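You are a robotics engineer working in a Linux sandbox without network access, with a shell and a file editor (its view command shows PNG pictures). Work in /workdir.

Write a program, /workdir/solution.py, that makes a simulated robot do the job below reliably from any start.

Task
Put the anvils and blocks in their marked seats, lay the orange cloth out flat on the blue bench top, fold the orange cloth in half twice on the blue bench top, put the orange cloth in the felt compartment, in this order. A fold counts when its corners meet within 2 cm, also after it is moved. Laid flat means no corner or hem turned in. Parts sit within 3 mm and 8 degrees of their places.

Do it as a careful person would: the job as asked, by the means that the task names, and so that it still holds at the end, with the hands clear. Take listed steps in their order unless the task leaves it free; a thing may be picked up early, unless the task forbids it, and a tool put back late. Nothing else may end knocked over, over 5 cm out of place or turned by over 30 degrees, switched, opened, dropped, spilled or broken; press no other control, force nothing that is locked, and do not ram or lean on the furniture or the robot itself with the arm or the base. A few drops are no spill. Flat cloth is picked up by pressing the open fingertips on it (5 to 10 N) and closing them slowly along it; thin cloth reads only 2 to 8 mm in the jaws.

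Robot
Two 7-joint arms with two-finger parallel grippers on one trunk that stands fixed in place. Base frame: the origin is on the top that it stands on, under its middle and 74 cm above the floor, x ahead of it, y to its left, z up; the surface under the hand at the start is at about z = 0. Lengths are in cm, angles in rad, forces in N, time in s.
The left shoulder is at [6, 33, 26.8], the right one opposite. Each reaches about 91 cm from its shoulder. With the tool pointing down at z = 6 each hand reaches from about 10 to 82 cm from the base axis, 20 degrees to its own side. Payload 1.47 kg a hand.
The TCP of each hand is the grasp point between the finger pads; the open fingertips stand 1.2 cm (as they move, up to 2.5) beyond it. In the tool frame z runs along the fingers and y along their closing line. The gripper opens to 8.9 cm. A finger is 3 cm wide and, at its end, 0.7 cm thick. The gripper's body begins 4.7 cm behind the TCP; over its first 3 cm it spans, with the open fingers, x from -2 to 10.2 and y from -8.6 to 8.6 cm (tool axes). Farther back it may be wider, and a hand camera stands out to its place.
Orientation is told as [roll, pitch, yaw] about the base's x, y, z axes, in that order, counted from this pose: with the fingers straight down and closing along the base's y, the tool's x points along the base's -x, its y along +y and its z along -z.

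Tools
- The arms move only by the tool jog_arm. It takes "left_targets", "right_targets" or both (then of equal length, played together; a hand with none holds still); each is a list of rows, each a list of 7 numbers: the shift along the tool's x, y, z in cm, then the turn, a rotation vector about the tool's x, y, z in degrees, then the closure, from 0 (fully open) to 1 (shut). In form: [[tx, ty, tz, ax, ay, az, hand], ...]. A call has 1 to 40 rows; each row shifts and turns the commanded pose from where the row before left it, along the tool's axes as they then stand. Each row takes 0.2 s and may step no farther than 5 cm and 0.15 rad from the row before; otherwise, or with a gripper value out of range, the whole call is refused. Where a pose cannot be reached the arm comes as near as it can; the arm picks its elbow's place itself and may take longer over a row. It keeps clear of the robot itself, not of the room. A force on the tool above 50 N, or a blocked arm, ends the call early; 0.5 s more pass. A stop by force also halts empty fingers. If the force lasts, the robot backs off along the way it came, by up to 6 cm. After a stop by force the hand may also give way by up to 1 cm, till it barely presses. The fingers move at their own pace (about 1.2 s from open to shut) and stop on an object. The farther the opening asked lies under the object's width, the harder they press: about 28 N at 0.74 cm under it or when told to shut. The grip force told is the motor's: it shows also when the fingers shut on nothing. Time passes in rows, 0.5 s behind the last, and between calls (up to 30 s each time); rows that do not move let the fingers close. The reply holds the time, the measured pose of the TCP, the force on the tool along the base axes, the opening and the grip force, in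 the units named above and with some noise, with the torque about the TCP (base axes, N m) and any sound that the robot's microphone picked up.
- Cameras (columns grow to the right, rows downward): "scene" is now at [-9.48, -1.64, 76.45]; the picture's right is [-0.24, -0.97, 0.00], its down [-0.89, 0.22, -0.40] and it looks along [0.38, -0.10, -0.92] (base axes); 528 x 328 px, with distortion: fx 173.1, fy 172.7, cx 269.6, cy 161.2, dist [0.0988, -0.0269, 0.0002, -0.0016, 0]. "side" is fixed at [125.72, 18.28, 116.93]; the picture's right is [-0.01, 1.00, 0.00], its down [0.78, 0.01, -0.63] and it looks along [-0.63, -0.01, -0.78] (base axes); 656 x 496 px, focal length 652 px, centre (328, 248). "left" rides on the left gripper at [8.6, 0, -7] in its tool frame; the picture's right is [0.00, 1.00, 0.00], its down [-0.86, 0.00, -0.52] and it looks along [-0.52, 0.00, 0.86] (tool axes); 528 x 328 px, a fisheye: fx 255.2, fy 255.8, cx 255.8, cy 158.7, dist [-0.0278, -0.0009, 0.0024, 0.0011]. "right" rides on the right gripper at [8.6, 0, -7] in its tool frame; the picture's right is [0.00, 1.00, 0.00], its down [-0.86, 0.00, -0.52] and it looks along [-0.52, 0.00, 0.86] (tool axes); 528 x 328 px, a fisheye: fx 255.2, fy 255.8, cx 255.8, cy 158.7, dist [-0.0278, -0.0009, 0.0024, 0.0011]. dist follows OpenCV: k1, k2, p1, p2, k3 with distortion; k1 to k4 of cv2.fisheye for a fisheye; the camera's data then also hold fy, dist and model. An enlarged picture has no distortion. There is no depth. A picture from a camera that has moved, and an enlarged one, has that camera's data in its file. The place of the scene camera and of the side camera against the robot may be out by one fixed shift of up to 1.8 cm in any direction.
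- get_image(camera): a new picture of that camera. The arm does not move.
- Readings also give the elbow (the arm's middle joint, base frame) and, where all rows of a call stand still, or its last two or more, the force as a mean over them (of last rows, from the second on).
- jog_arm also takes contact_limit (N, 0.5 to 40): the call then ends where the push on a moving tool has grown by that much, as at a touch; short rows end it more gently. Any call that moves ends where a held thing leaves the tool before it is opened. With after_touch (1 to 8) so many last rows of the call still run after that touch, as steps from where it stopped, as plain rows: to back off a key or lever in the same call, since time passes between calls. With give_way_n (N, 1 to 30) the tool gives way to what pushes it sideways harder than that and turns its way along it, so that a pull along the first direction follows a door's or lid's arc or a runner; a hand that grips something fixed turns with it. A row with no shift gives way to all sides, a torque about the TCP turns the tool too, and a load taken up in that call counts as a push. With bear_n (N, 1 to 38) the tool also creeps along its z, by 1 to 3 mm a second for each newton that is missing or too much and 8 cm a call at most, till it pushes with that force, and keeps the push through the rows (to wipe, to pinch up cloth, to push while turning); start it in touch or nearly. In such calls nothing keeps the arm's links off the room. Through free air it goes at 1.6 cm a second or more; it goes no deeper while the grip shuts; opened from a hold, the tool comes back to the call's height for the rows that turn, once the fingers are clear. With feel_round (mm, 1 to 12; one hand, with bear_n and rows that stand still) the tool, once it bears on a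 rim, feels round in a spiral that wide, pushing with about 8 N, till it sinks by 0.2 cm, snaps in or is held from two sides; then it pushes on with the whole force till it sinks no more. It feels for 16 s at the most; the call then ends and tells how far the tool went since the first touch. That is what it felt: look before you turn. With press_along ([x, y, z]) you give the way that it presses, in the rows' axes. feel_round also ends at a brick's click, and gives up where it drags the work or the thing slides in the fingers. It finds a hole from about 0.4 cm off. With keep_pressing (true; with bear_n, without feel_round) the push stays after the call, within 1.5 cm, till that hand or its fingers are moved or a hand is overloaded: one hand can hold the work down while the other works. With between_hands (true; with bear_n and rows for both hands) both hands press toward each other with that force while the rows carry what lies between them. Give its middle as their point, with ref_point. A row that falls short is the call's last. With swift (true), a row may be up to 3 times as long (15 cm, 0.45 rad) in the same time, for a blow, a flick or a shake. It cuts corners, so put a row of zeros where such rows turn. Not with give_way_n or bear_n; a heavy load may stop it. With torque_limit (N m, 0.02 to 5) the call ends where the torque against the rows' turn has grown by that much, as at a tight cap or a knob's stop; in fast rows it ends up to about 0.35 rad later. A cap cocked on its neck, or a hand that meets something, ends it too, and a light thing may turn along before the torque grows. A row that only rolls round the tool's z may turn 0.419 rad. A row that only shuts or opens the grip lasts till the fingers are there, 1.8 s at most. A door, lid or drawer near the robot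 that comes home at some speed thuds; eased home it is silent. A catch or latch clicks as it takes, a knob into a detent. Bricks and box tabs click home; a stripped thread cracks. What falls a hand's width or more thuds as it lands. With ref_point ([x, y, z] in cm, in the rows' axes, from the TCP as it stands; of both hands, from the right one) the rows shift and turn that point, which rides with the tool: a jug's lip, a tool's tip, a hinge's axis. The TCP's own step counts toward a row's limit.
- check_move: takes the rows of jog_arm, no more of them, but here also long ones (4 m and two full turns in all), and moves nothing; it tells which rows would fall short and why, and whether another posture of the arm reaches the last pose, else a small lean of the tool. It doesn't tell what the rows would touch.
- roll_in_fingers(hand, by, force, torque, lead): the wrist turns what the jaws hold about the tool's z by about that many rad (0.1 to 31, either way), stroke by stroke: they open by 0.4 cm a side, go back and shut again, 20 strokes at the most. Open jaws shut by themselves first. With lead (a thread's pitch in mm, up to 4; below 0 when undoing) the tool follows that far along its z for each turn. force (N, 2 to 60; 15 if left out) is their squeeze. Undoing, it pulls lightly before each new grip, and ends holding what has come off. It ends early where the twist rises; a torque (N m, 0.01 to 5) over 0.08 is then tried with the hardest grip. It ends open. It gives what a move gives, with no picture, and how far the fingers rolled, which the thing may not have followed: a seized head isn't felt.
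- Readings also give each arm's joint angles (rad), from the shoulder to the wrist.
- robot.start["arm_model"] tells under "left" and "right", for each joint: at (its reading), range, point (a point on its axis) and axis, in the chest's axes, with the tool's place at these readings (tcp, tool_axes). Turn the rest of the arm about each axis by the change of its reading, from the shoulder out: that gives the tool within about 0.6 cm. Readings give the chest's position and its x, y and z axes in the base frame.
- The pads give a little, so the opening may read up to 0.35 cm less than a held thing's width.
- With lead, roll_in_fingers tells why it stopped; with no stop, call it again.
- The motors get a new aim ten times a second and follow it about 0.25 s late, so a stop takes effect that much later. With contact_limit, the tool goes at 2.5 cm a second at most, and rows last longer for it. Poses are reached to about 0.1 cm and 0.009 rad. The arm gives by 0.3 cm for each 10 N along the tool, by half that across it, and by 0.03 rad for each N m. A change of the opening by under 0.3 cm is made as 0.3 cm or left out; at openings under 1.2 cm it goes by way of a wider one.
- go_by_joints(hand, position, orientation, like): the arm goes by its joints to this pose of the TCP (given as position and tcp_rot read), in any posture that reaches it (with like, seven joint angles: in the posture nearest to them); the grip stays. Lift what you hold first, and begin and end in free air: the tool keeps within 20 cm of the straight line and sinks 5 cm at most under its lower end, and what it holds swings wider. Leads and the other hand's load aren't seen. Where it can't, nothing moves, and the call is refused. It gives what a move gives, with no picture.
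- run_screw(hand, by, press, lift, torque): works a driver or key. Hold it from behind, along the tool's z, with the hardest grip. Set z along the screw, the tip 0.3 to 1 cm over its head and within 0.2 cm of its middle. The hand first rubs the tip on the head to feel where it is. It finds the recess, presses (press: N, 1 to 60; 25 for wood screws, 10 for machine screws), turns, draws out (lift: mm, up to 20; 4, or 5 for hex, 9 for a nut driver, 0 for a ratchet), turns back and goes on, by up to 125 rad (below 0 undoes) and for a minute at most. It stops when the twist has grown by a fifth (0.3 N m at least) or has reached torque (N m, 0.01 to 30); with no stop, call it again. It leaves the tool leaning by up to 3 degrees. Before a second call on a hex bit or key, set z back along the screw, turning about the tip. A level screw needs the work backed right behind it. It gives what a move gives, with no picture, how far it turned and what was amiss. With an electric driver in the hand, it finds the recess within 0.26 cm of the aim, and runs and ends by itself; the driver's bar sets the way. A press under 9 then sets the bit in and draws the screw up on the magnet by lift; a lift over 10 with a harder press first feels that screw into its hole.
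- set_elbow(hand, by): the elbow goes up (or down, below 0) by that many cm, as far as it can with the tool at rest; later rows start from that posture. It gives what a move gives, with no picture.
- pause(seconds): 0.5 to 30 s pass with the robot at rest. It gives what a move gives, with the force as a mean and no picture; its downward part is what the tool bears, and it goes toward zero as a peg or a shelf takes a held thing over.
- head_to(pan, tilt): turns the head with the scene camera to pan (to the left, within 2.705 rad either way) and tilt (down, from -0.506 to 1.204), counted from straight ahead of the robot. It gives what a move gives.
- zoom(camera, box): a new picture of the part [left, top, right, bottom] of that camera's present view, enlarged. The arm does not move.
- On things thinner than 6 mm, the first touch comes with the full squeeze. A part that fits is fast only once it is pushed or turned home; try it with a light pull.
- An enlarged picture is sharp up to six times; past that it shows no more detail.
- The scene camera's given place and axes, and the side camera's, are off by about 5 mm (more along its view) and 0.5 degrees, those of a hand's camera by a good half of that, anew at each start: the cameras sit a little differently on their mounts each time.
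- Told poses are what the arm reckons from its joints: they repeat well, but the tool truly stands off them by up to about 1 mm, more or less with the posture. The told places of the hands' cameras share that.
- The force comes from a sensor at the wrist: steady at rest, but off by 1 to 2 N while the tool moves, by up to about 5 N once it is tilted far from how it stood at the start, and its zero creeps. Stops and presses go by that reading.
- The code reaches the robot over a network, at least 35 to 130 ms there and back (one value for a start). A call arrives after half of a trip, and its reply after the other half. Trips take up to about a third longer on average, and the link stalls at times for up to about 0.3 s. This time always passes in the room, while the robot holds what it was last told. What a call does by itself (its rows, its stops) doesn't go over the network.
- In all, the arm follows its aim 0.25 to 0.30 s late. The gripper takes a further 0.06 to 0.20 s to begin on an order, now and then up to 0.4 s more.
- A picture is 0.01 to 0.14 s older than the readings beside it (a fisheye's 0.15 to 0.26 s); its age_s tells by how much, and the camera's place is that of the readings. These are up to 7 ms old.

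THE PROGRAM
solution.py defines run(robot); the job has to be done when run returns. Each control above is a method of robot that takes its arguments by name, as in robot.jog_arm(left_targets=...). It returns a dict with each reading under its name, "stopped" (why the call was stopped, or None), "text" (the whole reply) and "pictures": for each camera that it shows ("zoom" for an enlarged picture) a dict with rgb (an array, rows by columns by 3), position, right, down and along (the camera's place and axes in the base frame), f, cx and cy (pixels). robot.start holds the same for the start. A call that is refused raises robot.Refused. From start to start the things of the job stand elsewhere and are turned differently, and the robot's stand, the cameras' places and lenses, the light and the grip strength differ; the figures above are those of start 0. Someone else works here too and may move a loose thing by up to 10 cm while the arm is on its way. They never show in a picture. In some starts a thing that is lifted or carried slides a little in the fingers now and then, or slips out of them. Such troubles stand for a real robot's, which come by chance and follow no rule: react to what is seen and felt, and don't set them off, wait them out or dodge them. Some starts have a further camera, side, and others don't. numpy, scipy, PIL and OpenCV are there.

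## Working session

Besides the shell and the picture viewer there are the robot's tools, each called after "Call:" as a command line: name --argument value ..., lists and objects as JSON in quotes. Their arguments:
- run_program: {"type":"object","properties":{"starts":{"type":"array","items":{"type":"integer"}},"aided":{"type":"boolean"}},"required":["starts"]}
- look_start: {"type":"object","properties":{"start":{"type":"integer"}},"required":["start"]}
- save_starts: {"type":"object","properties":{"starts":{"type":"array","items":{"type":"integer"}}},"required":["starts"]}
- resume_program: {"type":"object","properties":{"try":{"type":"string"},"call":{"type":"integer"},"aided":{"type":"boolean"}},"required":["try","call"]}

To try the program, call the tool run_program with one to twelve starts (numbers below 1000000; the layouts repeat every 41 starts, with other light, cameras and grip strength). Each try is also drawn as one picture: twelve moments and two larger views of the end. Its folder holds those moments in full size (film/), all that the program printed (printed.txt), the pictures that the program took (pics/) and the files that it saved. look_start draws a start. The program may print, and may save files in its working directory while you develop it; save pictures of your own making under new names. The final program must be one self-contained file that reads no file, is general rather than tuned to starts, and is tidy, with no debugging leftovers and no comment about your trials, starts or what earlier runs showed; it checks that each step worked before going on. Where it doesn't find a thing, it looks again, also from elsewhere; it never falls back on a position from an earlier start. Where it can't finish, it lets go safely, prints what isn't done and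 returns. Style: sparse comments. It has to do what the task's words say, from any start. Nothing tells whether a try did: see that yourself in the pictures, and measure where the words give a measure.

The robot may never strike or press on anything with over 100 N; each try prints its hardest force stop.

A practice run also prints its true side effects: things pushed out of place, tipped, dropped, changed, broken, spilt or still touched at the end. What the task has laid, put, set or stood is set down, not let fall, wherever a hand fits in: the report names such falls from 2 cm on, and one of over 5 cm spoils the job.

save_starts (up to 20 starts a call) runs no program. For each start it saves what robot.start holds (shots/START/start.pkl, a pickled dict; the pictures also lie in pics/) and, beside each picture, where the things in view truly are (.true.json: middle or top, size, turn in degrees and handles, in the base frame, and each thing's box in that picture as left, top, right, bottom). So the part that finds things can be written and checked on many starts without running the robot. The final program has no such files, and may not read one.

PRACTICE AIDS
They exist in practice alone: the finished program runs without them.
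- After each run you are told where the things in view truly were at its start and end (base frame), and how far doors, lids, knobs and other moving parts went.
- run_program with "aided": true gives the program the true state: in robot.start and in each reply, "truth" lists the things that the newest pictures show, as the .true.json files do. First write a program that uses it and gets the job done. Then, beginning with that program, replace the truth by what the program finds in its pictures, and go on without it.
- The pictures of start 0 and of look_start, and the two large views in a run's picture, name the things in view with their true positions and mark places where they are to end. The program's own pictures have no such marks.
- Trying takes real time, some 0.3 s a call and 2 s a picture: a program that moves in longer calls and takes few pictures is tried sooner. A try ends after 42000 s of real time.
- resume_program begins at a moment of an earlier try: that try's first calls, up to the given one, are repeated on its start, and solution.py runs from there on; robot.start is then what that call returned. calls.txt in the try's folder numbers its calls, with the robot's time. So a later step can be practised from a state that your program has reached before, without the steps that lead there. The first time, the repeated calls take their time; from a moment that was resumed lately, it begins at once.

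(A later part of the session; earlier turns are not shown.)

```bash
cd /workdir; cat src/spread.py src/main.py src/devhooks.py src/run_all.py src/run_cloth.py src/run_res.py
```

```text
class Spreading(ClothWork):
    """Opens the cloth out by hanging it up and drawing it out on the bench, again and again."""

    def __init__(self, site):
        super().__init__(site)
        self.trail, self.held, self.steps_done = None, [], 0
        self.deadline = self.rig.state["time"] + PATIENCE

    def trust(self, outline, mark):
        """How likely a mark is at one of the cloth's own corners; the one that hung lowest always is."""
        odds = outline.neatness(mark) - 0.5
        if self.trail is not None:
            odds += 2.5 * np.exp(((outline.at(mark) - outline.points) @ self.trail).min() / 4)
        former = [0.75 * trust for place, trust in self.held if mark == min(outline.marks, key=lambda m: norm(outline.at(m) - place))]
        return max([1 / (1 + np.exp(-odds))] + former)

    def was_held(self, outline, marks):
        return len(self.held) == 2 and all(norm(outline.at(marks) - place).min() < 7 for place, _ in self.held)

    def single_holds(self, outline, marks):
        """Pinches for the left hand: at those of the marks that look most like corners, else anywhere on the cloth."""
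        spots = []
        for trust, mark in sorted(((self.trust(outline, m), m) for m in marks), reverse=True):
            inward = unit(outline.edges(mark).sum(0))
            spots.append((trust, outline.at(mark) + inward * 5.8, -inward))
        inner = [p for p in Plan(outline.middle, 15, 2.5).points.reshape(-1, 3) if outline.depth(p) > 2]
        for point in sorted(inner, key=outline.depth, reverse=True):
            spots += [(0, at_height(point, z), way) for z in (0, FELT[2]) for way in (self.along, self.across)]
        for (trust, mouth, outward), camera in product(spots, (1, -1)):
            if outline.depth(mouth) > 1:
                hold = Hold(self.rig, {"left": (mouth, outward)}, [camera], GAPE)
                hold.trusts = {"left": trust}
                debug("note", hold, "D", trust, self.site.case.inv()(mouth))
                yield hold.lay(self.place(15, 16), self.way(48), 36, 43)

    def corner_pinch(self, outline, mark, leaving, chord, sense, depth):
        """The pinch next to a mark on the edge that leaves it."""
        along = level(heading(chord) + np.clip(wrap(heading(leaving) - heading(chord)), -0.6, 0.6))
        inward, depth = np.cross(UP, along) * sense, depth + 1.2 * min(self.misses(outline.at(mark), 9), 3)
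        for shift in np.arange(FINGER_IN - 0.2, 7, 0.5):
            mouth = outline.at(mark) + along * shift + inward * depth
            if outline.depth(mouth) > 0.4:
                break
        return mouth, -inward

    def edge_holds(self, outline, first, last, gape):
        """The ways to take the outline's stretch between two marks by its ends."""
        chord = outline.at(last) - outline.at(first)
        pinches = [self.corner_pinch(outline, first, outline.edges(first)[0], chord, 1, gape + ON_HEM),
                   self.corner_pinch(outline, last, outline.edges(last)[1], -chord, -1, gape + ON_HEM)]
        for order, cameras in product((1, -1), ((1, 1), (-1, 1), (1, -1))):
            hold = Hold(self.rig, dict(zip(HANDS, pinches[::order])), cameras, gape)
            hold.trusts = {h: self.trust(outline, mark) for h, mark in zip(HANDS, (first, last)[::order])}
            yield hold

    def over_brink(self, hold, outward, drop, end):
        """Plan to hang the cloth beside the bench and to draw it up over the edge, which wipes its lower hem straight."""
        hold.descent = [hold.at(self.place(0, self.brink + by), z, outward) for by, z in ((-5, drop), (-5, drop - 8), (4, 0.7 * drop - 5))] + end
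        return hold.hang(hold.at(self.place(0, self.brink - 2), drop + 4, outward))

    def on_bench(self, hold):
        forward, overhang = -hold.side * self.across, max(hold.span + 2 * FINGER_IN - CLOTH_SIDE, 0)
        drop = np.hypot(CLOTH_SIDE - hold.depth, CLOTH_SIDE - hold.span)
        return hold.lay(self.place(overhang / 2, 1) + 14 * forward, forward, drop, 35)

    def rough_holds(self, outline, gape):
        """Two-handed holds on a cloth that is still doubled, those first that are most likely on one hem."""
        trust, edges = {m: self.trust(outline, m) for m in outline.marks}, []
        for a, b in product(outline.marks, repeat=2):
            length, way = outline.length(a, b), len(outline.stretch(a, b)) * outline.STEP
            if 17 < length < CLOTH_SIDE + 2 and way < min(1.5 * length, CLOTH_SIDE + 9) and max(trust[a], trust[b]) > 0.4:
                whole = np.exp(-((CLOTH_SIDE - length) / 7) ** 2 - outline.waviness(a, b) / 3)
                if not self.was_held(outline, (a, b)):
                    edges.append((trust[a] + trust[b] + max(trust[a], trust[b]) + 1.2 * whole, a, b))
        for merit, a, b in sorted(edges, reverse=True):
            if merit > max(edges)[0] - 0.9:
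                for hold in self.edge_holds(outline, a, b, gape):
                    hold.neat = min(outline.neatness(a), outline.neatness(b)) > 0.3 and outline.length(a, b) > CLOTH_SIDE - 2.5
                    edge = hold.neat and hold.side < 0
                    debug("note", hold, "R" + "-+"[int(hold.side < 0)] + "e" * int(edge), merit, hold.trusts, self.site.case.inv()(outline.at([a, b]))[:, :2].ravel(), hold.span, max(edges)[0])
                    yield self.ironed(hold) if edge else self.on_bench(hold)

    def ironed(self, hold):
        outward = -hold.side * self.across
        return self.over_brink(hold, outward, CLOTH_SIDE - hold.depth, [hold.at(self.place(0, v), z, outward) for v, z in ((5, 4), (12, 2.5))])

    def hem_holds(self, outline, tries):
        """Holds on a hem of a cloth that lies nearly open. Taking the hem next to the case turns it a quarter round each time."""
        options = []
        for side in outline.sides:
            neatness = min(outline.neatness(side[0]), outline.neatness(side[1]), 1)
            merit = neatness - 0.6 * max(abs(outline.length(*side) - CLOTH_SIDE) - 1.4, 0) - 0.8 * outline.facing(*side) @ self.along
            for hold in self.edge_holds(outline, *side, GAPE):
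                hold.neat = True
                options.append((max(merit, -1) + 0.01 * merit - (0.3 * hold.side + 0.9 * self.was_held(outline, side)) * tries, hold))
        for merit, hold in sorted(options, key=lambda option: -option[0]):
            if hold.side < 0:
                debug("note", hold, "He", merit, np.degrees(hold.station[3] - heading(self.along)), hold.span)
                yield self.ironed(hold)
            debug("note", hold, "H" + "-+"[int(hold.side < 0)], merit, np.degrees(hold.station[3] - heading(self.along)), hold.span)
            yield self.on_bench(hold)

    def tighten(self, hold):
        """Draw the hands apart until the cloth is taut between them or a whole hem long."""
        rig, full = self.rig, CLOTH_SIDE - 2 * FINGER_IN
        if len(hold.pinching) == 2 and hold.span < full - 0.6:
            hold.span = full
            taut = not self.follow(hold, [hold.station], contact_limit=3.5)
            tips = [rig.pose(h)([0, 0, tip_reach(0)]) for h in HANDS]
            hold.span = norm(tips[0] - tips[1]) - 0.5 * taut
            debug("tightened", taut, hold.span, {h: (rig.force(h), rig.width(h)) for h in HANDS})

    def lay_out(self, hold):
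        debug("ACT", *hold.note)
        self.pinch(hold)
        self.trail, self.held = None, []
        single = max(self.rig.width(h) for h in hold.hands) < 2.5 * LAYER
        self.carry(hold, hold.rise[:-1])
        self.tighten(hold)
        self.carry(hold, hold.rise[-1:] + hold.descent)
        if hold.neat or single and len(hold.hands) == 2:
            self.land(hold)
            self.unpinch(hold, hold.gape + 1)
        else:
            self.follow(hold, glide([hold.station, hold.at(hold.station[:3] - 0.6 * level(hold.station[3]), 1.3)]))
            self.let_go()
        self.trail = unit(at_height(hold.rise[-1] - hold.station, 0))
        self.held = [(hold.mouth(h, hold.station) - 3 * self.trail, trust) for h, trust in hold.trusts.items()]
        self.last_seen = hold.station[:3] + (12 if len(hold.hands) == 1 else 9) * self.trail

    def spread(self, usable):
        """Lay the cloth out until it is flat and usable gives a hold on it.

        Layers that keep clinging together are parted by narrower pinches, then by one far from the edges.
        """
        doubled, opened, stuck, smoothed = 0, 0, 0, False
        while self.rig.state["time"] < self.deadline:
            outline, bluntest = self.look(wary=True), np.pi if smoothed else 2.1
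            hold = outline.is_flat(bluntest) and usable(outline)
            if hold:
                return hold
            faults = outline.faulty_corners(bluntest)
            smoothed = outline.share > 0.92 and 0 < len(faults) < 3 and max(cut for *_, cut in faults) < 3.5 and not smoothed
            if not smoothed:
                stuck = stuck % 6 + 1 if outline.share < 0.52 else 0
                if outline.share > 0.76:
                    opened += 1
                    hold = opened <= 6 and self.first_feasible(self.hem_holds(outline, opened))
                elif (outline.share > 0.3 or self.held) and stuck < 6:
                    doubled += 1
                    hold = doubled <= 5 and self.first_feasible(self.rough_holds(outline, 4.0 if stuck < 4 else 3.2))
                if not hold:
                    doubled, opened, hold = 0, 0, self.first_feasible(self.single_holds(outline, outline.marks if stuck < 6 else []))
                if not hold:
                    raise Trouble("the cloth is out of reach")
            try:
                if hold:
                    self.lay_out(hold)
                else:
                    for corner, outward, cut in faults:
                        self.pat("left", corner - 1.2 * outward, outward, np.clip(2 * cut + 0.5, 3, 6))
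            except (Trouble, self.rig.robot.Refused) as trouble:
                self.recover(trouble)
        raise Trouble("the cloth would not lie as it should")

    def recover(self, trouble):
        print(f"{trouble}; trying again")
        debug("TROUBLE", str(trouble))
        self.let_go()


CLOTH_STEPS = ["laying the cloth out flat", "folding it twice", "putting it in the felt compartment"]


def stand_clear(rig):
    """Set down whatever is still held, open the hands and park them."""
    for hand in HANDS:
        try:
            if rig.state[hand + "_finger_force"] > 5:
                tool = rig.pose(hand)
                rig.move({hand: Pose(at_height(tool.p, min(tool.p[2], 4)), tool.R)}, step=0.5, contact_limit=5)
                rig.grip(hand, rig.width(hand) + 1.5, rows=4, rest=2)
            rig.park(hand)
        except (Trouble, rig.robot.Refused) as trouble:
            print(trouble)


def run(robot):
    rig, folding, undone = Rig(robot), None, ["seating the anvils and blocks"] + CLOTH_STEPS
    debug("begin", rig)
    try:
        site = Site(rig)
        Seating(site).run()
        undone = CLOTH_STEPS
        folding = Folding(site)
        folding.run()
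        print("The parts are seated and the folded cloth is in the felt compartment.")
    except Exception as trouble:
        debug("CRASH", traceback.format_exc()[-900:])
        print(f"Stopped: {trouble}. Not done: {', '.join(undone[folding.steps_done if folding else 0:])}.")
    stand_clear(rig)
    debug("ACT", "DONE", fold_error(15))


import pickle, time, traceback
np.set_printoptions(precision=2, suppress=True, linewidth=250)
V = {}
DEV = dict(t0=time.time(), n=0, rig=None, limit=1500, log=open("log.txt", "w"))
TN = {'flat anvil': 'flat anvil', 'vee anvil': 'vee anvil', 'steel block': 'steel hardness block', 'brass block': 'brass hardness block'}


def plain(x):
    if isinstance(x, View):
        return dict(kind="view", rgb=x.rgb, told=plain(x.told), pose=plain(x.pose), f=x.f, centre=x.centre, lens=x.lens,
                    fingers=[(s.half, plain(s.pose), s.round) for s in x.fingers])
    if isinstance(x, Pose):
        return dict(kind="pose", p=x.p, R=x.R)
    if isinstance(x, dict):
        return {k: plain(v) for k, v in x.items()}
    if isinstance(x, (list, tuple)):
        return [plain(v) for v in x]
    return x


def truth(name):
    for t in DEV["rig"].state.get("truth") or []:
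        if t["name"] == TN.get(name, name):
            return t


def keep(tag, **items):
    DEV["n"] += 1
    rig = DEV["rig"]
    items.update(truth=rig.state.get("truth"), tools={h: rig.pose(h) for h in HANDS})
    pickle.dump(plain(items), open(f"d{DEV['n']:03d}_{tag.replace(' ', '_')}.pkl", "wb"))
    return f"#{DEV['n']}"


def debug(tag, *a):
    if tag == "begin":
        DEV.update(rig=a[0], t0=time.time())
        return
    if tag == "note":
        a[0].note = a[1:]
        return
    if tag == "open corner":
        job, corner, outward = a
        rig = job.rig
        debug("hand", dict(keep=1, view=rig.close_up("right", corner, 6)), cloth_truth(job), fold_error(15))
        return
    if tag == "found":
        job, views = a
        a = [keep(tag, views=views, parts=job.parts, case=job.site.case)]
        a += [(n[:3], job.site.case.inv()(p.p), round(np.degrees(tilt_of(p.R)))) for n, p in job.parts.items()]
    elif tag == "peek":
        a = [keep(tag, view=peek(a[0], a[1])), *a[2:], cloth_truth(a[0])]
    elif len(a) == 5 and isinstance(a[1], View):
        name, view, before, after, agreement = a
        t = truth(name)
        a = [keep(tag, name=name, view=view, before=before, after=after), name, "shift", after.p - before.p,
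             "turn", np.degrees(rotvec(after.R @ before.R.T)), agreement]
        if t and tag != "seat row":
            a += ["seen-true", after.p - t["centre"], "tilt", np.degrees(tilt_of(after.R)), t["tilt"], "yaw", t["yaw"]]
    elif a and isinstance(a[0], dict) and a[0].pop("keep", 0):
        a = [keep(tag, **a[0]), *a[1:]]
    sim = DEV["rig"].state.get("time", 0) if DEV["rig"] else 0
    text = " ".join(f"{x:.2f}" if isinstance(x, float) else str(x) for x in a).replace("array", "").replace("\n", " | ")
    print(f"[{sim:.0f} {time.time() - DEV['t0']:.0f}] {tag}: {text}", file=DEV["log"], flush=True)
    if time.time() - DEV["t0"] > DEV["limit"]:
        DEV["limit"] = 1e9
        raise OutOfTime()


class OutOfTime(BaseException):
    pass


def start_number(robot):
    return {(36.9, 28.0, 36.0): 0, (38.7, 25.4, 28.2): 1, (41.9, 19.7, 29.9): 2, (44.3, 29.9, 25.5): 3, (35.0, 30.2, 35.0): 4, (42.1, 32.0, 29.1): 5, (32.9, 21.2, 36.1): 6, (42.1, 33.0, 25.8): 7, (38.8, 25.3, 30.4): 8, (47.7, 39.8, 27.7): 9, (37.1, 27.6, 36.2): 10, (39.1, 24.6, 32.8): 11, (39.8, 23.7, 29.6): 12, (37.8, 26.8, 30.9): 13, (50.3, 32.8, 28.1): 14, (44.3, 29.8, 31.8): 15, (39.1, 24.7, 28.7): 16, (37.3, 27.4, 30.6): 17, (37.9, 26.5, 32.2): 18, (42.1, 32.8, 27.7): 19, (51.4, 42.1, 31.3): 20, (43.1, 35.1, 28.6): 21, (42.6, 18.0, 28.6): 22, (39.9, 33.6, 29.7): 23, (41.9, 27.6, 28.2): 24, (39.2, 30.9, 27.6): 25, (36.4, 28.4, 31.4): 26, (41.1, 34.0, 28.0): 27, (49.8, 37.1, 35.6): 28, (50.0, 35.0, 30.5): 29}.get(tuple(round(float(x), 1) for x in robot.start["left_position"]), -1)


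def cloth_truth(job):
    t = truth("orange cloth")
    return t and (np.round(job.site.case.inv()(t["own_corners"]), 1).tolist(), t["top_z"], t.get("lies_open"))


def fold_error(length):
    t = truth("orange cloth")
    if not t:
        return None
    c = np.array(t["own_corners"])
    d = norm(c[:, None] - c)
    return "ERR", round(float(d.max() if length < 20 else min(max(d[0, 1], d[2, 3]), max(d[0, 3], d[1, 2]))), 2)


def peek(job, point):
    rig = job.rig
    camera = "side" if "side" in rig.robot.start["pictures"] else "scene"
    wide = View(rig.robot.start["pictures"][camera])
    point = at_height(point, point[2] * 0.55)
    half = wide.f[0] * 21 / norm(point - wide.pose.p)
    m = np.clip(wide.project(point), half, wide.size - 1 - half)
    reply = rig.note(rig.robot.zoom(camera=camera, box=np.round([*(m - half), *(m + half)]).astype(int).tolist()))
    return View(reply["pictures"]["zoom"])


whole_job, _apart = run, Folding.corners_apart


def corners_apart(self, stacks):
    apart, t = _apart(self, stacks), truth("orange cloth")
    if t:
        c = np.array(t["own_corners"])
        near = {h: c[norm(c - s[0]) < 10] for h, s in stacks.items()}
        true = [h for h, n in near.items() if (norm(n[:, None] - n).max() > 2 if len(n) else h in apart and not DEV.get("again"))]
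        DEV["again"] = bool(true) and not DEV.get("again")
        debug("GATE", apart, true)
        return true
    return apart


Folding.corners_apart = corners_apart


def run(robot):
    DEV["limit"] = 10500
    try:
        whole_job(robot)
    except OutOfTime:
        debug("CRASH", "OutOfTime")


whole_job, _apart, _run = run, Folding.corners_apart, Folding.run
Seating.run = Seating.take_in = lambda *a: None


def corners_apart(self, stacks):
    apart, t = _apart(self, stacks), truth("orange cloth")
    if t:
        c = np.array(t["own_corners"])
        near = {h: c[norm(c - s[0]) < 10] for h, s in stacks.items()}
        true = [h for h, n in near.items() if (norm(n[:, None] - n).max() > 2 if len(n) else h in apart and not DEV.get("again"))]
        DEV["again"] = bool(true) and not DEV.get("again")
        debug("GATE", apart, true)
        return true
    return apart


def again(self):
    for k in range(DEV.get("cycles", 9)):
        self.deadline = 1e9
        _run(self)
        debug("ACT", "DONE", fold_error(15))


Folding.corners_apart, Folding.run = corners_apart, again


def run(robot):
    DEV["limit"] = 2700
    odd = int(sum(robot.start["left_joint angles"]) * 1000) % 2
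    V.update(odd=odd, pinch=(3.5, 3.0) if odd else (3.9, 3.4))
    debug("V", V)
    try:
        whole_job(robot)
    except OutOfTime:
        debug("CRASH", "OutOfTime")


def known_site(rig, log):
    import re
    site = Site.__new__(Site)
    site.rig = rig
    for line in open(log):
        if "calibrated:" in line:
            x = [float(v) for v in re.findall(r"-?\d+\.?\d*(?:e-?\d+)?", line.split("calibrated:")[1])]
            rig.mount["left" if " left " in line else "right"] = Pose(x[:3], turn(np.radians(x[3:6])))
            site.case = Pose(x[6:9], turn(UP * np.radians(x[9])))
    b = site.bench = Bench.__new__(Bench)
    b.plan = Plan(site.case.p, 85, .5)
    q = site.case.inv()(b.plan.points)
    b.map = clearance((abs(q[..., 0] - 15.1) < 60) & (abs(q[..., 1] - 9.1) < 35.5), .5)
    return site


def run(robot):
    rig = DEV["rig"] = Rig(robot)
    DEV.update(limit=1500, t0=time.time())
    queue = open("/workdir/queue.txt").read().strip().split("\n")
    open("/workdir/queue.txt", "w").write("\n".join(queue[1:] or queue))
    source, stages, options = queue[0].split(" ", 2)
    V.update(eval("dict(" + options + ")"))
    debug("V", queue[0])
    robot.start["pictures"] = {}
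    for camera in ("side", "scene"):
        try:
            robot.start["pictures"][camera] = robot.get_image(camera=camera)["pictures"][camera]
        except Exception:
            pass
    try:
        if "w" in stages:
            Folding.find_brink = lambda *a: -26.8
        job = Folding(known_site(rig, f"/workdir/runs/{source}/log.txt"))
        job.last_seen = job.site.case([32, 0, 0])
        outline = job.look(25 if "1" in stages else 20, 0.3, "w" in stages)
        if "1" in stages:
            outline = job.first_fold(job.first_feasible(job.first_holds(outline)))
        if "2" in stages:
            outline = job.second_fold(outline)
        if "s" in stages:
            job.stow(outline)
    except (Exception, OutOfTime):
        debug("CRASH", traceback.format_exc()[-900:])
```

```bash
cd /workdir; cat src/base.py
```

```text
from itertools import combinations, product

import cv2
import numpy as np
from scipy import ndimage
from scipy.optimize import least_squares
from scipy.spatial.transform import Rotation

HANDS = ("left", "right")
OTHER = {"left": "right", "right": "left"}
SIDE = {"left": 1, "right": -1}
UP = np.array([0.0, 0.0, 1.0])
TOOL_DOWN = np.diag([-1.0, 1.0, -1.0])
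CAMERA_AT = np.array([8.6, 0.0, -7.0])
CAMERA_TILT = np.radians(31.1)
FULL_OPEN = 8.9


class Trouble(Exception):
    """A step did not work out."""


def unit(v):
    v = np.asarray(v, float)
    return v / np.maximum(np.linalg.norm(v, axis=-1, keepdims=True), 1e-12)


def norm(v):
    return np.linalg.norm(v, axis=-1)


def turn(rotvec):
    return Rotation.from_rotvec(rotvec).as_matrix()


def rotvec(R):
    return Rotation.from_matrix(R).as_rotvec()


def heading(v):
    return np.arctan2(v[1], v[0])


def level(angle):
    return np.array([np.cos(angle), np.sin(angle), 0.0])


def wrap(angle):
    return (angle + np.pi) % (2 * np.pi) - np.pi


def at_height(p, z):
    return np.array([p[0], p[1], z], float)


class Pose:
    def __init__(self, p=(0, 0, 0), R=np.eye(3)):
        self.p, self.R = np.array(p, float), np.array(R, float)

    def __call__(self, points):
        return np.asarray(points, float) @ self.R.T + self.p

    def __matmul__(self, other):
        return Pose(self(other.p), self.R @ other.R)

    def inv(self):
        return Pose(-self.R.T @ self.p, self.R.T)

    def shifted(self, by):
        return Pose(self.p + by, self.R)


def tip_reach(width):
    """How far the fingertips stand beyond the TCP; they swing on 5.5 cm links."""
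    return np.sqrt(5.5 ** 2 - (3.55 - (FULL_OPEN - width) / 2) ** 2) - 3.0


def tool_axes(yaw, lean=(0, 0, 0)):
    """Tool turned by yaw, with its fingers leaning from straight down toward the level vector lean (rad)."""
    return turn(np.cross(lean, UP)) @ turn(UP * yaw) @ TOOL_DOWN


def tool_yaw(R):
    return np.arctan2(-R[1, 0] - R[0, 1], R[1, 1] - R[0, 0])


def tool_lean(R):
    return unit(at_height(R[:, 2], 0)) * (np.pi - tilt_of(R))


def tilt_of(R):
    return np.arccos(np.clip(R[2, 2], -1, 1))


class View:
    """A picture with its camera."""

    def __init__(self, picture, mount=Pose(), fingers=()):
        self.rgb, self.fingers, self.tone = picture["rgb"], fingers, None
        axes = np.array([picture["right"], picture["down"], picture["along"]], float).T
        self.told = Pose(picture["position"], Rotation.from_matrix(axes).as_matrix())
        self.pose = self.told @ mount
        self.f = np.array([picture["f"], picture.get("fy", picture["f"])], float)
        self.centre = np.array([picture["cx"], picture["cy"]], float)
        self.size = np.array(self.rgb.shape[1::-1])
        self.lens = None
        if picture.get("model"):
            k = picture["dist"]
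            if picture["model"] == "fisheye":
                a = np.linspace(0, 1.5, 400)
                self.lens = np.tan(a), a * (1 + k[0] * a ** 2 + k[1] * a ** 4 + k[2] * a ** 6 + k[3] * a ** 8)
            else:
                r = np.linspace(0, 1.9, 400)
                self.lens = r, np.maximum.accumulate(r * (1 + k[0] * r ** 2 + k[1] * r ** 4 + k[4] * r ** 6))

    def project(self, points):
        q = (np.asarray(points, float) - self.pose.p) @ self.pose.R
        xy = q[..., :2] / np.maximum(q[..., 2:], 1e-3)
        if self.lens:
            r = np.maximum(norm(xy), 1e-9)
            xy = xy * (np.interp(r, *self.lens, right=50) / r)[..., None]
        return xy * self.f + self.centre

    def rays(self, pixels):
        xy = (np.asarray(pixels, float) - self.centre) / self.f
        if self.lens:
            r = np.maximum(norm(xy), 1e-9)
            xy = xy * (np.interp(r, *self.lens[::-1]) / r)[..., None]
        return unit(np.concatenate([xy, np.ones_like(xy[..., :1])], -1) @ self.pose.R.T)

    def on_level(self, pixels, z):
        d = self.rays(pixels)
        return self.pose.p + d * (z - self.pose.p[2]) / np.minimum(d[..., 2:], -1e-3)

    def inside(self, pixels, margin=0):
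        return np.all((pixels >= margin) & (pixels <= self.size - 1 - margin), -1)


class Rig:
    """The two arms and their cameras, moved by poses in the base frame."""

    def __init__(self, robot):
        self.robot = robot
        self.state = dict(robot.start)
        self.opening = {h: self.width(h) if self.state[h + "_finger_force"] < 5 else 0.0 for h in HANDS}
        self.mount = {h: Pose() for h in (*HANDS, "scene", "side")}
        self.shoulder = {"left": np.array([6, 33, 26.8]), "right": np.array([6, -33, 26.8])}
        self.lens = {}

    def note(self, reply):
        self.state.update(reply)
        return reply

    def pose(self, hand):
        R = Rotation.from_euler("xyz", self.state[hand + "_tcp_rot"]).as_matrix() @ TOOL_DOWN
        return Pose(self.state[hand + "_position"], R)

    def width(self, hand):
        return self.state[hand + "_width"]

    def force(self, hand):
        return np.array(self.state[hand + "_ft_force"], float)

    def fingers(self):
        return [solid.placed(self.pose(h)) for h in HANDS for solid in gripper_solids(self.width(h))]

    def last_joint(self, hand):
        return self.state[hand + "_joint angles"][6] * SIDE[hand]

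    def wrist_turn(self, hand, pose):
        """The tool's yaw counted from the middle of the last joint's range."""
        return wrap(tool_yaw(pose.R) - heading(pose([0, 0, -25]) - self.shoulder[hand]) - np.pi)

    def path(self, hand, goals, step, swing, counts=None):
        """Poses from the present one through the goals, never turning the wrist through its stop."""
        start = self.pose(hand)
        twist = self.last_joint(hand) + wrap(self.wrist_turn(hand, start) - self.last_joint(hand))
        legs = []
        for i, goal in enumerate(goals):
            yaw0, lean0, lean1 = tool_yaw(start.R), tool_lean(start.R), tool_lean(goal.R)
            spin = wrap(tool_yaw(goal.R) - yaw0)
            change = self.wrist_turn(hand, goal) - twist
            if abs(spin) > 0.3 or norm(goal.p - start.p) > 15:
                spin = change + wrap(spin - change)
            twist += spin + wrap(change - spin)
            n = counts[i] if counts else int(max(1, np.ceil(norm(goal.p - start.p) / step),
                                                 np.ceil(np.hypot(spin, 1.3 * norm(lean1 - lean0)) / swing)))
            legs.append([Pose(start.p + (goal.p - start.p) * s, tool_axes(yaw0 + spin * s, lean0 + (lean1 - lean0) * s))
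                         for s in np.arange(1, n + 1) / n])
            start = goal
        return legs

    def rows(self, start, poses, openings):
        out = []
        for pose, opening in zip(poses, openings):
            step = start.inv() @ pose
            closure = float(np.clip(1 - opening / FULL_OPEN, 0, 1))
            out.append([*step.p.tolist(), *np.degrees(rotvec(step.R)).tolist(), closure])
            start = pose
        return out

    def jog(self, rows, **options):
        for i in range(0, len(next(iter(rows.values()))), 40):
            reply = self.note(self.robot.jog_arm(**{h + "_targets": r[i:i + 40] for h, r in rows.items()}, **options))
            debug("jog", {h: self.pose(h).p for h in rows}, (reply["stopped"] or "")[:90], [l[:300] for l in reply["text"].split("\n") if "out of reach" in l] or "")
            if reply["stopped"] or "out of reach" in reply["text"]:
                return False
        return True

    def move(self, goals, opening=None, step=4.0, swing=0.125, rest=0, **options):
        """Take each hand in goals through its poses, together; tells whether they came through."""
        goals = {h: [g] if isinstance(g, Pose) else list(g) for h, g in goals.items()}
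        counts = np.max([[len(leg) for leg in self.path(h, g, step, swing)] for h, g in goals.items()], 0).tolist()
        rows = {}
        for h, g in goals.items():
            poses = sum(self.path(h, g, step, swing, counts), []) + g[-1:] * rest
            self.opening[h] = self.opening[h] if opening is None else opening
            rows[h] = self.rows(self.pose(h), poses, [self.opening[h]] * len(poses))
        return self.jog(rows, **options)

    def stroke(self, shifts, openings, **options):
        """Shift the hands from where they were last sent, a row for each shift, so that a push is kept up."""
        rows = {}
        for h, way in shifts.items():
            widths = openings[h] if isinstance(openings, dict) else openings
            rows[h] = self.rows(self.pose(h), [self.pose(h).shifted(by) for by in way], widths)
            self.opening[h] = widths[-1]
        return self.jog(rows, **options)

    def route(self, hand, goal, height=16.0):
        """Up, across and down to the goal."""
        ends = self.pose(hand), goal
        return [Pose(at_height(end.p, max(end.p[2], height)), end.R) for end in ends] + [goal]

    def travel(self, hand, goal, opening=None):
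        if self.move({hand: self.route(hand, goal)}, opening, rest=2):
            return
        if not self.state["stopped"]:
            self.unbend(hand)
        if not self.move({hand: self.route(hand, goal, 22)}, opening, rest=2):
            raise Trouble(f"the {hand} hand was stopped on its way")

    def repose(self, hand, pose):
        """Go to the pose by the joints, into the posture with the elbow up."""
        like = [-SIDE[hand] * heading(pose.p - self.shoulder[hand]), 0.3, 0, 2, 0, 1.2, SIDE[hand] * self.wrist_turn(hand, pose)]
        try:
            self.note(self.robot.go_by_joints(hand=hand, position=pose.p.tolist(), like=list(map(float, like)),
                                              orientation=Rotation.from_matrix(pose.R @ TOOL_DOWN).as_euler("xyz").tolist()))
            debug("reposed", hand, self.state[hand + "_joint angles"], self.state["stopped"])
        except self.robot.Refused as refusal:
            print(refusal)

    def unbend(self, hand):
        """Bring an arm that has run out of reach back to an easy place."""
        out = at_height(self.pose(hand).p - self.shoulder[hand], 0)
        self.repose(hand, Pose(self.shoulder[hand] + unit(out) * np.clip(norm(out) - 10, 30, 50), tool_axes(heading(out) + np.pi)))

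    def park(self, hand):
        outward = 0.7 * SIDE[hand]
        place = self.shoulder[hand] + 30 * level(outward) + 2 * UP
        if norm(self.pose(hand).p - place) > 3:
            self.travel(hand, Pose(place, tool_axes(outward + np.pi + np.clip(self.last_joint(hand), -2.4, 2.4))))

    def reaches(self, hand, goals):
        poses = sum(self.path(hand, goals, 12.0, 0.5), [])
        try:
            reply = self.robot.check_move(**{hand + "_targets": self.rows(self.pose(hand), poses, [4.0] * len(poses))})
        except self.robot.Refused as refusal:
            debug("refused", str(refusal))
            return False
        debug("check", reply["text"][:300])
        return "fall short" not in reply["text"]

    def grip(self, hand, opening, rows=1, rest=0):
        openings = np.linspace(self.opening[hand], opening, rows + 1)[1:].tolist() + [opening] * rest
        return self.stroke({hand: np.zeros((len(openings), 3))}, openings)

    def picture(self, camera):
        picture = self.note(self.robot.get_image(camera=camera))["pictures"][camera]
        view = View(picture, self.mount[camera], self.fingers())
        if camera in HANDS:
            self.lens[camera] = View(picture)
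            self.lens[camera].pose = self.pose(camera).inv() @ view.told
        return view

    def close_up(self, hand, point, radius):
        """An enlarged picture of a ball round the point."""
        if hand not in self.lens:
            self.picture(hand)
        lens = self.lens[hand]
        q = self.pose(hand).inv()(point)
        half = min(lens.f[0] * np.arctan(radius / norm(q - lens.pose.p)), lens.size[1] / 2 - 1)
        middle = np.clip(lens.project(q), half, lens.size - 1 - half)
        box = np.round([*(middle - half), *(middle + half)]).astype(int).tolist()
        picture = self.note(self.robot.zoom(camera=hand, box=box))["pictures"]["zoom"]
        return View(picture, self.mount[hand], self.fingers())


def camera_pose(target, distance, yaw, slant=0.0):
    """Tool pose whose camera looks at target, heading yaw, slant rad up from straight down."""
    R = tool_axes(yaw, level(yaw) * (slant - CAMERA_TILT))
    sight = level(yaw) * np.sin(slant) - UP * np.cos(slant)
    return Pose(np.asarray(target) - sight * distance - R @ CAMERA_AT, R)


def tips_at(point, R, width=0.0):
    return Pose(np.asarray(point) - R[:, 2] * tip_reach(width), R)
```

```bash
cd /workdir; cat seq.py; cat t23.py; cat t30.py; ls runs | tail -14
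```

```text
"""seq.py run : one line per start with the cloth actions and the share lying open after each"""
import sys,glob,re
for f in sorted(glob.glob(f'runs/{int(sys.argv[1]):03d}_start*/log.txt'),key=lambda f:int(re.search(r'start(\d+)',f)[1])):
    o=[]
    for l in open(f):
        t=l.split('] ',1)[1]
        if t.startswith('look'):
            m=re.search(r'#(\d+) (\d+)',t); o.append(f'{int(m[2])//10}')
        elif t.startswith('draw out'): o.append('D')
        elif t.startswith('spread'): o.append('S')
        elif t.startswith('ACT'): o.append(t.split()[1])
        elif t.startswith('TROUBLE'): o.append('!'+''.join(w[0] for w in t.split()[2:]))
        elif t.startswith(('FOLDED','STOWED')): o.append(t[0]+'='+t.split()[-1].strip(')'))
        elif 'out of reach' in t and not t.startswith('CRASH'): o.append('short')
        elif t.startswith('CRASH') and 'OutOfTime' not in t: o.append('CRASH')
    print(re.search(r'start(\d+)',f)[1]+':',' '.join(o))
import sys,re,numpy as np,ast,glob
np.set_printoptions(precision=1,suppress=True)
for run in sys.argv[1:]:
  for fn in sorted(glob.glob(f'runs/{run}_start*/log.txt')):
    L=[l.split('] ',1)[-1] for l in open(fn).read().split('\n') if ' jog:' not in l]
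    for i,t in enumerate(L):
        if t.startswith('ACT: f1'):
            j=next((k for k in range(i+1,len(L)) if L[k].startswith(('FOLDED','TROUBLE'))),len(L)); rows=L[i:j]
            cs=[k for k,r in enumerate(rows) if r.startswith('corner')]
            if len(cs)<2: continue
            T=lambda r:np.array(ast.literal_eval(re.search(r'\((\[\[.*?\]\]), ',r)[1]))
            C=T(rows[cs[-1]]); o=np.argsort(C[:,2]); ids=sorted(o[:2],key=lambda i:C[i,0])+sorted(o[2:],key=lambda i:C[i,0])
            S=[T(r)[ids] for r in rows[cs[-1]:] if '([[' in r and not r.startswith('hand')]
            if len(S)<3: continue
            A,B,E=S[0],S[1],S[2]
            print(run,re.search(r'start(\d+)',fn)[1].rjust(3),'apex du %.1f'%((A[2,0]+A[3,0]-A[0,0]-A[1,0])/2),'bottom dv',(E-A)[:2,1],'top-bottom0',(E[2:]-A[:2])[:,:2].ravel(),'near',(E[2]-E[0]),'far',(E[3]-E[1]))
"""t30.py runs : fold-2 flip, true corners per stage in the strip frame (along, forward), relative to the far pair at the start"""
import sys,glob,re,ast
import numpy as np
np.set_printoptions(precision=1,suppress=True,linewidth=250)
for run in sys.argv[1].split(','):
  for f in sorted(glob.glob(f'runs/{int(run):03d}_start*/log.txt'),key=lambda f:int(re.search(r'start(\d+)',f)[1])):
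    L=[l.split('] ',1)[1].strip() for l in open(f)]
    s=re.search(r'start(\d+)',f)[1]
    for i,l in enumerate(L):
        if l=='ACT: f2':
            P=[];n=0;seen=[]
            for t in L[i+1:]:
                if t.startswith('ACT') or t.startswith('TROUBLE'): break
                if t.startswith('edge'): ang=np.radians(float(t.split()[-3]))
                if t.startswith('pinched'): n+=1
                m=re.search(r'\((\[\[.*\]\])',t)
                if t.startswith('peek') and m: P.append((re.search(r'#(\d+)',t)[1],np.array(ast.literal_eval(m[1]))))
                if t.startswith('corner'): seen.append(t.split(']')[1].split('(')[0].strip())
            if len(P)<6: continue
            R=np.array([[np.cos(ang),np.sin(ang),0],[-np.sin(ang),np.cos(ang),0],[0,0,1]])
            c=P[0][1]; o=np.argsort(c[:,1]); held,far=o[:2],o[2:]
            held=held[np.argsort(c[held,2])]; 
            z=c[far].mean(0)*[1,1,0]
            print(f'{s}#{P[0][0]} pinch{n} held0',((c[held].mean(0)-z)@R.T),'pair',((c[held[1]]-c[held[0]])@R.T),'farpair',((c[far[1]]-c[far[0]])@R.T))
            print('    far moved ',*[((p[far].mean(0)-z)@R.T)[:2] for _,p in P[1:]])
            print('    held-far  ',*[((p[held].mean(0)-p[far].mean(0))@R.T) for _,p in P[1:]],' pair',(P[-1][1][held[1]]-P[-1][1][held[0]])@R.T)
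047_start225
048_start293
048_start300
048_start307
048_start334
048_start341
048_start348
048_start350
048_start375
048_start382
048_start389
048_start391
048_start432
solution_036.py
```

```bash
cd /workdir; python seq.py 48; python t23.py 048
```

```text
293: 21 D 34 R+ 91 91 H- 93 f1 48 F=0.94 f2 48 F=0.92 i 25 F=1.82 st 25 F=2.92 i i !ccdnm 28 D 37 R- 42 R+ 64 D 31 R+ 64 R- 92 i i 93 He 97 f1 48 F=0.3 f2 49 F=0.3 24 F=1.22 st 25 F=1.22 i 25 F=1.35 S=1.35 DONE 27 D 55 R- 77 He 63 R-
300: 22 D 58 R+ 86 He 96 f1 49 F=0.51 f2 49 F=0.58 i 25 F=1.04 st 25 F=0.91 i 25 F=1.92 S=1.92 DONE 27 D 40 R- 66 R+e 80 He 76 He 70 R- 84 He 74 He 78 He 95 i 96 f1 49 F=1.31 f2 49 F=1.37 25 F=1.58 st 24 F=1.5 i 24 F=1.87 S=1.87 DONE 26 D 42 R+e
307: 25 D 43 R- 95 f1 48 F=0.75 f2 49 F=0.67 25 F=1.82 st 25 F=1.64 i i !ccdnm 27 D 27 R- 39 R- 40 R- 39 R+ 58 R- 87 He 83 He 83 He 90 i 92 H- 94 i 97 He 97 f1 48 F=0.54 f2 48 F=0.59 i !ccdnm 25 D 22 D 34 R- 30 R+
334: 21 D 29 R- 50 R+ 92 92 H- 86 He 81 He 86 He 91 i i 94 He 95 95 He 96 i 97 f1 44 F=1.81 !cldnle 44 R- 50 R+ 47 R- 41 R+ 46 R- 36 D 27 R- 46 D 38 R+ 41 R- 37 R+ 37 R- 37 D 38 D !fdnctc 40 R+e 40 R- 36 D
341: 22 D 25 D 42 R- 65 R+ 94 f1 i !ccdnm 46 R+e !fdnctc 44 R- 93 f1 44 F=1.7 !cldnle 44 R- 95 f1 45 F=0.66 f2 46 F=0.62 i !ccdnm 24 D 36 R- 94 f1 49 F=0.73 f2 49 F=0.71 49 F=1.14 49 F=1.22 49 F=1.22 !rhdnctcc 49 R+ 45 R- 42 D 37 R+ !fdnctc 37 D !fdnctc 35 D 24 D 36 R+ 62 R- 72 R+
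348: 25 D 33 R- 37 R+ 34 R- !fdnctc 34 R- 58 R+ 82 He 87 He 93 He 97 f1 49 F=0.79 f2 49 F=0.76 49 F=2.33 49 F=1.69 48 F=1.75 !rhdnctcc 48 R+e 55 R- 44 R+e 83 He 85 He 80 He 85 He 95 i 97 He 94 i 95 He !fdngdttb 92 i 94 D 66 R+ 90 i i 92 He 75 H- 83 He 89 89 He 88 He
350: 22 D 41 R- 44 R+ 63 R- 83 He 96 i i 97 He 96 i 97 He 96 i 97 He 94 i 95 H+ 87 He 87 D !fdnctc 86 He 95 i 95 H- 96 He 88 He 95 i 98 He 98 i 99 f1 48 F=1.09 f2 49 F=1.1 24 F=1.81 st 24 F=2.01 i i !ccdnm 26 D 40 R+ 42 R-
375: 21 D 34 R+ 95 f1 i !ccdnm 44 R- 80 He 95 i 95 f1 44 F=1.29 !cldnle 44 R- 48 R+ 49 R- !fdnctc 49 R- 46 R+ 58 D 48 R- 79 He !fdnctc 84 He 86 He 91 i 92 He 95 f1 49 F=0.51 f2 49 F=0.42 25 F=1.93 st 25 F=2.11 i i !ccdnm 27 D 24 R- 48 R+e
382: 22 D 26 D !cdnsitf 21 D 39 R+ 42 R- 47 D 27 R+ 27 D 38 R+ !fdnctc 39 R+ !fdnctc 40 R+ !fdnctc 39 D 29 R- !fdnctc 29 D 30 R- 37 R+ 80 He 87 He 84 He 83 He 95 f1 48 F=0.86 f2 49 F=0.95 24 F=1.62 st 24 F=1.65 i 24 F=1.84 S=1.84 DONE 26 D 29 R-
389: 25 D 36 R+ 37 R- 32 D 37 R- 45 D !fdnctc 43 R+e 74 He 90 He 95 f1 47 F=0.52 f2 47 F=0.52 25 F=1.35 st 25 F=1.35 i 25 F=1.53 S=1.53 DONE 27 D 24 R- !fdnctc 26 R- 46 R+e 91 91 H- 93 i i 97 He 94 i 97 He 96 i 97 He 96 i 98 He 95 f1 49 F=1.05 f2
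391: 22 D 33 R- 77 He 78 H- 92 i 94 He 86 He 88 He 88 He 94 94 D 58 R- 70 R+ 88 H- 82 He 91 91 He 84 He 92 He 97 f1 i !ccdnm 45 R- 48 R+ 43 R- 48 R+ 44 R- !fdnctc 44 D 27 D 47 R- 80 He 83 He 93 i 94 f1
432: 22 D 31 R- 56 R+e 87 He 83 H- 93 He 95 f1 49 F=0.81 f2 49 F=0.71 49 F=1.64 49 F=1.97 48 F=1.88 !rhdnctcc 48 R+e 96 f1 49 F=0.55 f2 49 F=0.51 i !ccdnm 25 D !cdnsitf 22 D 51 R- 80 H- 75 He 87 He 86 He 87 He 83 He 84 D 62 R+ 49 R- 87 He
048 293 apex du -0.2 bottom dv [ 0.1 -1. ] top-bottom0 [-0.2 -0.8  0.5 -0.7] near [-0.2 -0.9  0. ] far [0.5 0.3 0.3]
048 293 apex du 0.2 bottom dv [-0.3 -0.1] top-bottom0 [-0.2 -0.1  0.1 -0.2] near [-0.2  0.2  0. ] far [ 0.  -0.1  0.1]
048 300 apex du -0.9 bottom dv [-0.1 -0.5] top-bottom0 [-0.2  0.  -0.3 -0.4] near [-0.1  0.1  0.1] far [-0.3  0.1  0.4]
048 300 apex du 0.2 bottom dv [-0.2 -0.4] top-bottom0 [ 0.1 -0.3 -0.6  0. ] near [ 0.1 -0.1  0.1] far [-0.8  0.4  0.9]
048 307 apex du 0.0 bottom dv [ 0.1 -1. ] top-bottom0 [-0.2 -0.3  0.3 -0.3] near [-0.2 -0.4  0.1] far [0.2 0.7 0.2]
048 307 apex du -0.3 bottom dv [-0.3 -0.4] top-bottom0 [ 0.  -0.8 -0.5 -0.2] near [-0.1 -0.5  0.2] far [-0.5  0.2  0.1]
048 334 apex du 1.6 bottom dv [-0.5 -2.2] top-bottom0 [ 0.6 -0.3 -0.2 -1.7] near [1.7 0.2 0.6] far [0.7 0.5 0.4]
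048 341 apex du 2.0 bottom dv [-0.3 -1.7] top-bottom0 [ 0.9 -2.1  0.1 -1.1] near [ 1.1 -1.8  0.2] far [0.7 0.6 0.1]
048 341 apex du 0.4 bottom dv [-2.5 -1.4] top-bottom0 [ 0.5 -0.8  0.2 -1.4] near [-0.1  1.7  0. ] far [0.2 0.  0. ]
048 341 apex du 0.1 bottom dv [0.8 0.3] top-bottom0 [-0.3  0.4  0.1 -0.3] near [ 0.  -0.4  0. ] far [-0.3 -0.6  0.2]
048 341 apex du 0.5 bottom dv [-1.2 -1.1] top-bottom0 [ 0.  -0.5  0.5 -0.4] near [0.1 0.7 0.3] far [0.4 0.7 0.1]
048 348 apex du 0.8 bottom dv [-0.8 -0.9] top-bottom0 [ 0.7 -0.5  0.1 -0.3] near [0.7 0.3 0.3] far [0.1 0.6 0.1]
048 350 apex du -0.9 bottom dv [ 0.2 -0.2] top-bottom0 [-0.4 -0.5 -0.3 -0.7] near [-0.1 -0.7  0.2] far [-0.4 -0.5  0.9]
048 375 apex du -2.0 bottom dv [-0.3 -0.3] top-bottom0 [-0.4 -0.4 -3.2 -1.4] near [-0.7 -0.1  0. ] far [-3.2 -1.1  0.3]
048 375 apex du -0.3 bottom dv [-2.2 -0.7] top-bottom0 [ 0.2 -0.9 -0.2 -0.5] near [0.  1.3 0.2] far [-0.4  0.2  0.1]
048 375 apex du 0.3 bottom dv [-0.6 -0.4] top-bottom0 [ 0.4 -0.6  0.1 -0.1] near [0.5 0.  0.1] far [0.  0.3 0.1]
048 382 apex du -0.4 bottom dv [-1.  -0.5] top-bottom0 [-0.2 -0.3 -0.4 -0.4] near [-0.4  0.7  0. ] far [-0.5  0.1  0.7]
048 389 apex du -1.1 bottom dv [ 0.  -0.3] top-bottom0 [-0.4 -0.2 -0.2 -0.7] near [-0.4 -0.2  0.1] far [-0.4 -0.4  0. ]
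048 389 apex du -0.9 bottom dv [ 0.  -0.7] top-bottom0 [-0.6 -0.3  0.1 -0.4] near [-0.1 -0.3  1. ] far [0.1 0.3 0. ]
048 391 apex du 1.5 bottom dv [-0.3  0.6] top-bottom0 [ 0.9  3.9  0.5 -0.5] near [0.7 4.2 0.9] far [ 0.4 -1.1  0.1]
048 432 apex du 0.1 bottom dv [-1.2 -1.1] top-bottom0 [ 0.  -0.6  0.1 -0.3] near [0.1 0.6 0.1] far [0.3 0.8 0.1]
048 432 apex du 0.5 bottom dv [-0.9 -0.8] top-bottom0 [-0.2 -0.4  0.1 -0.3] near [0.  0.5 0.1] far [0.2 0.5 0.1]
```

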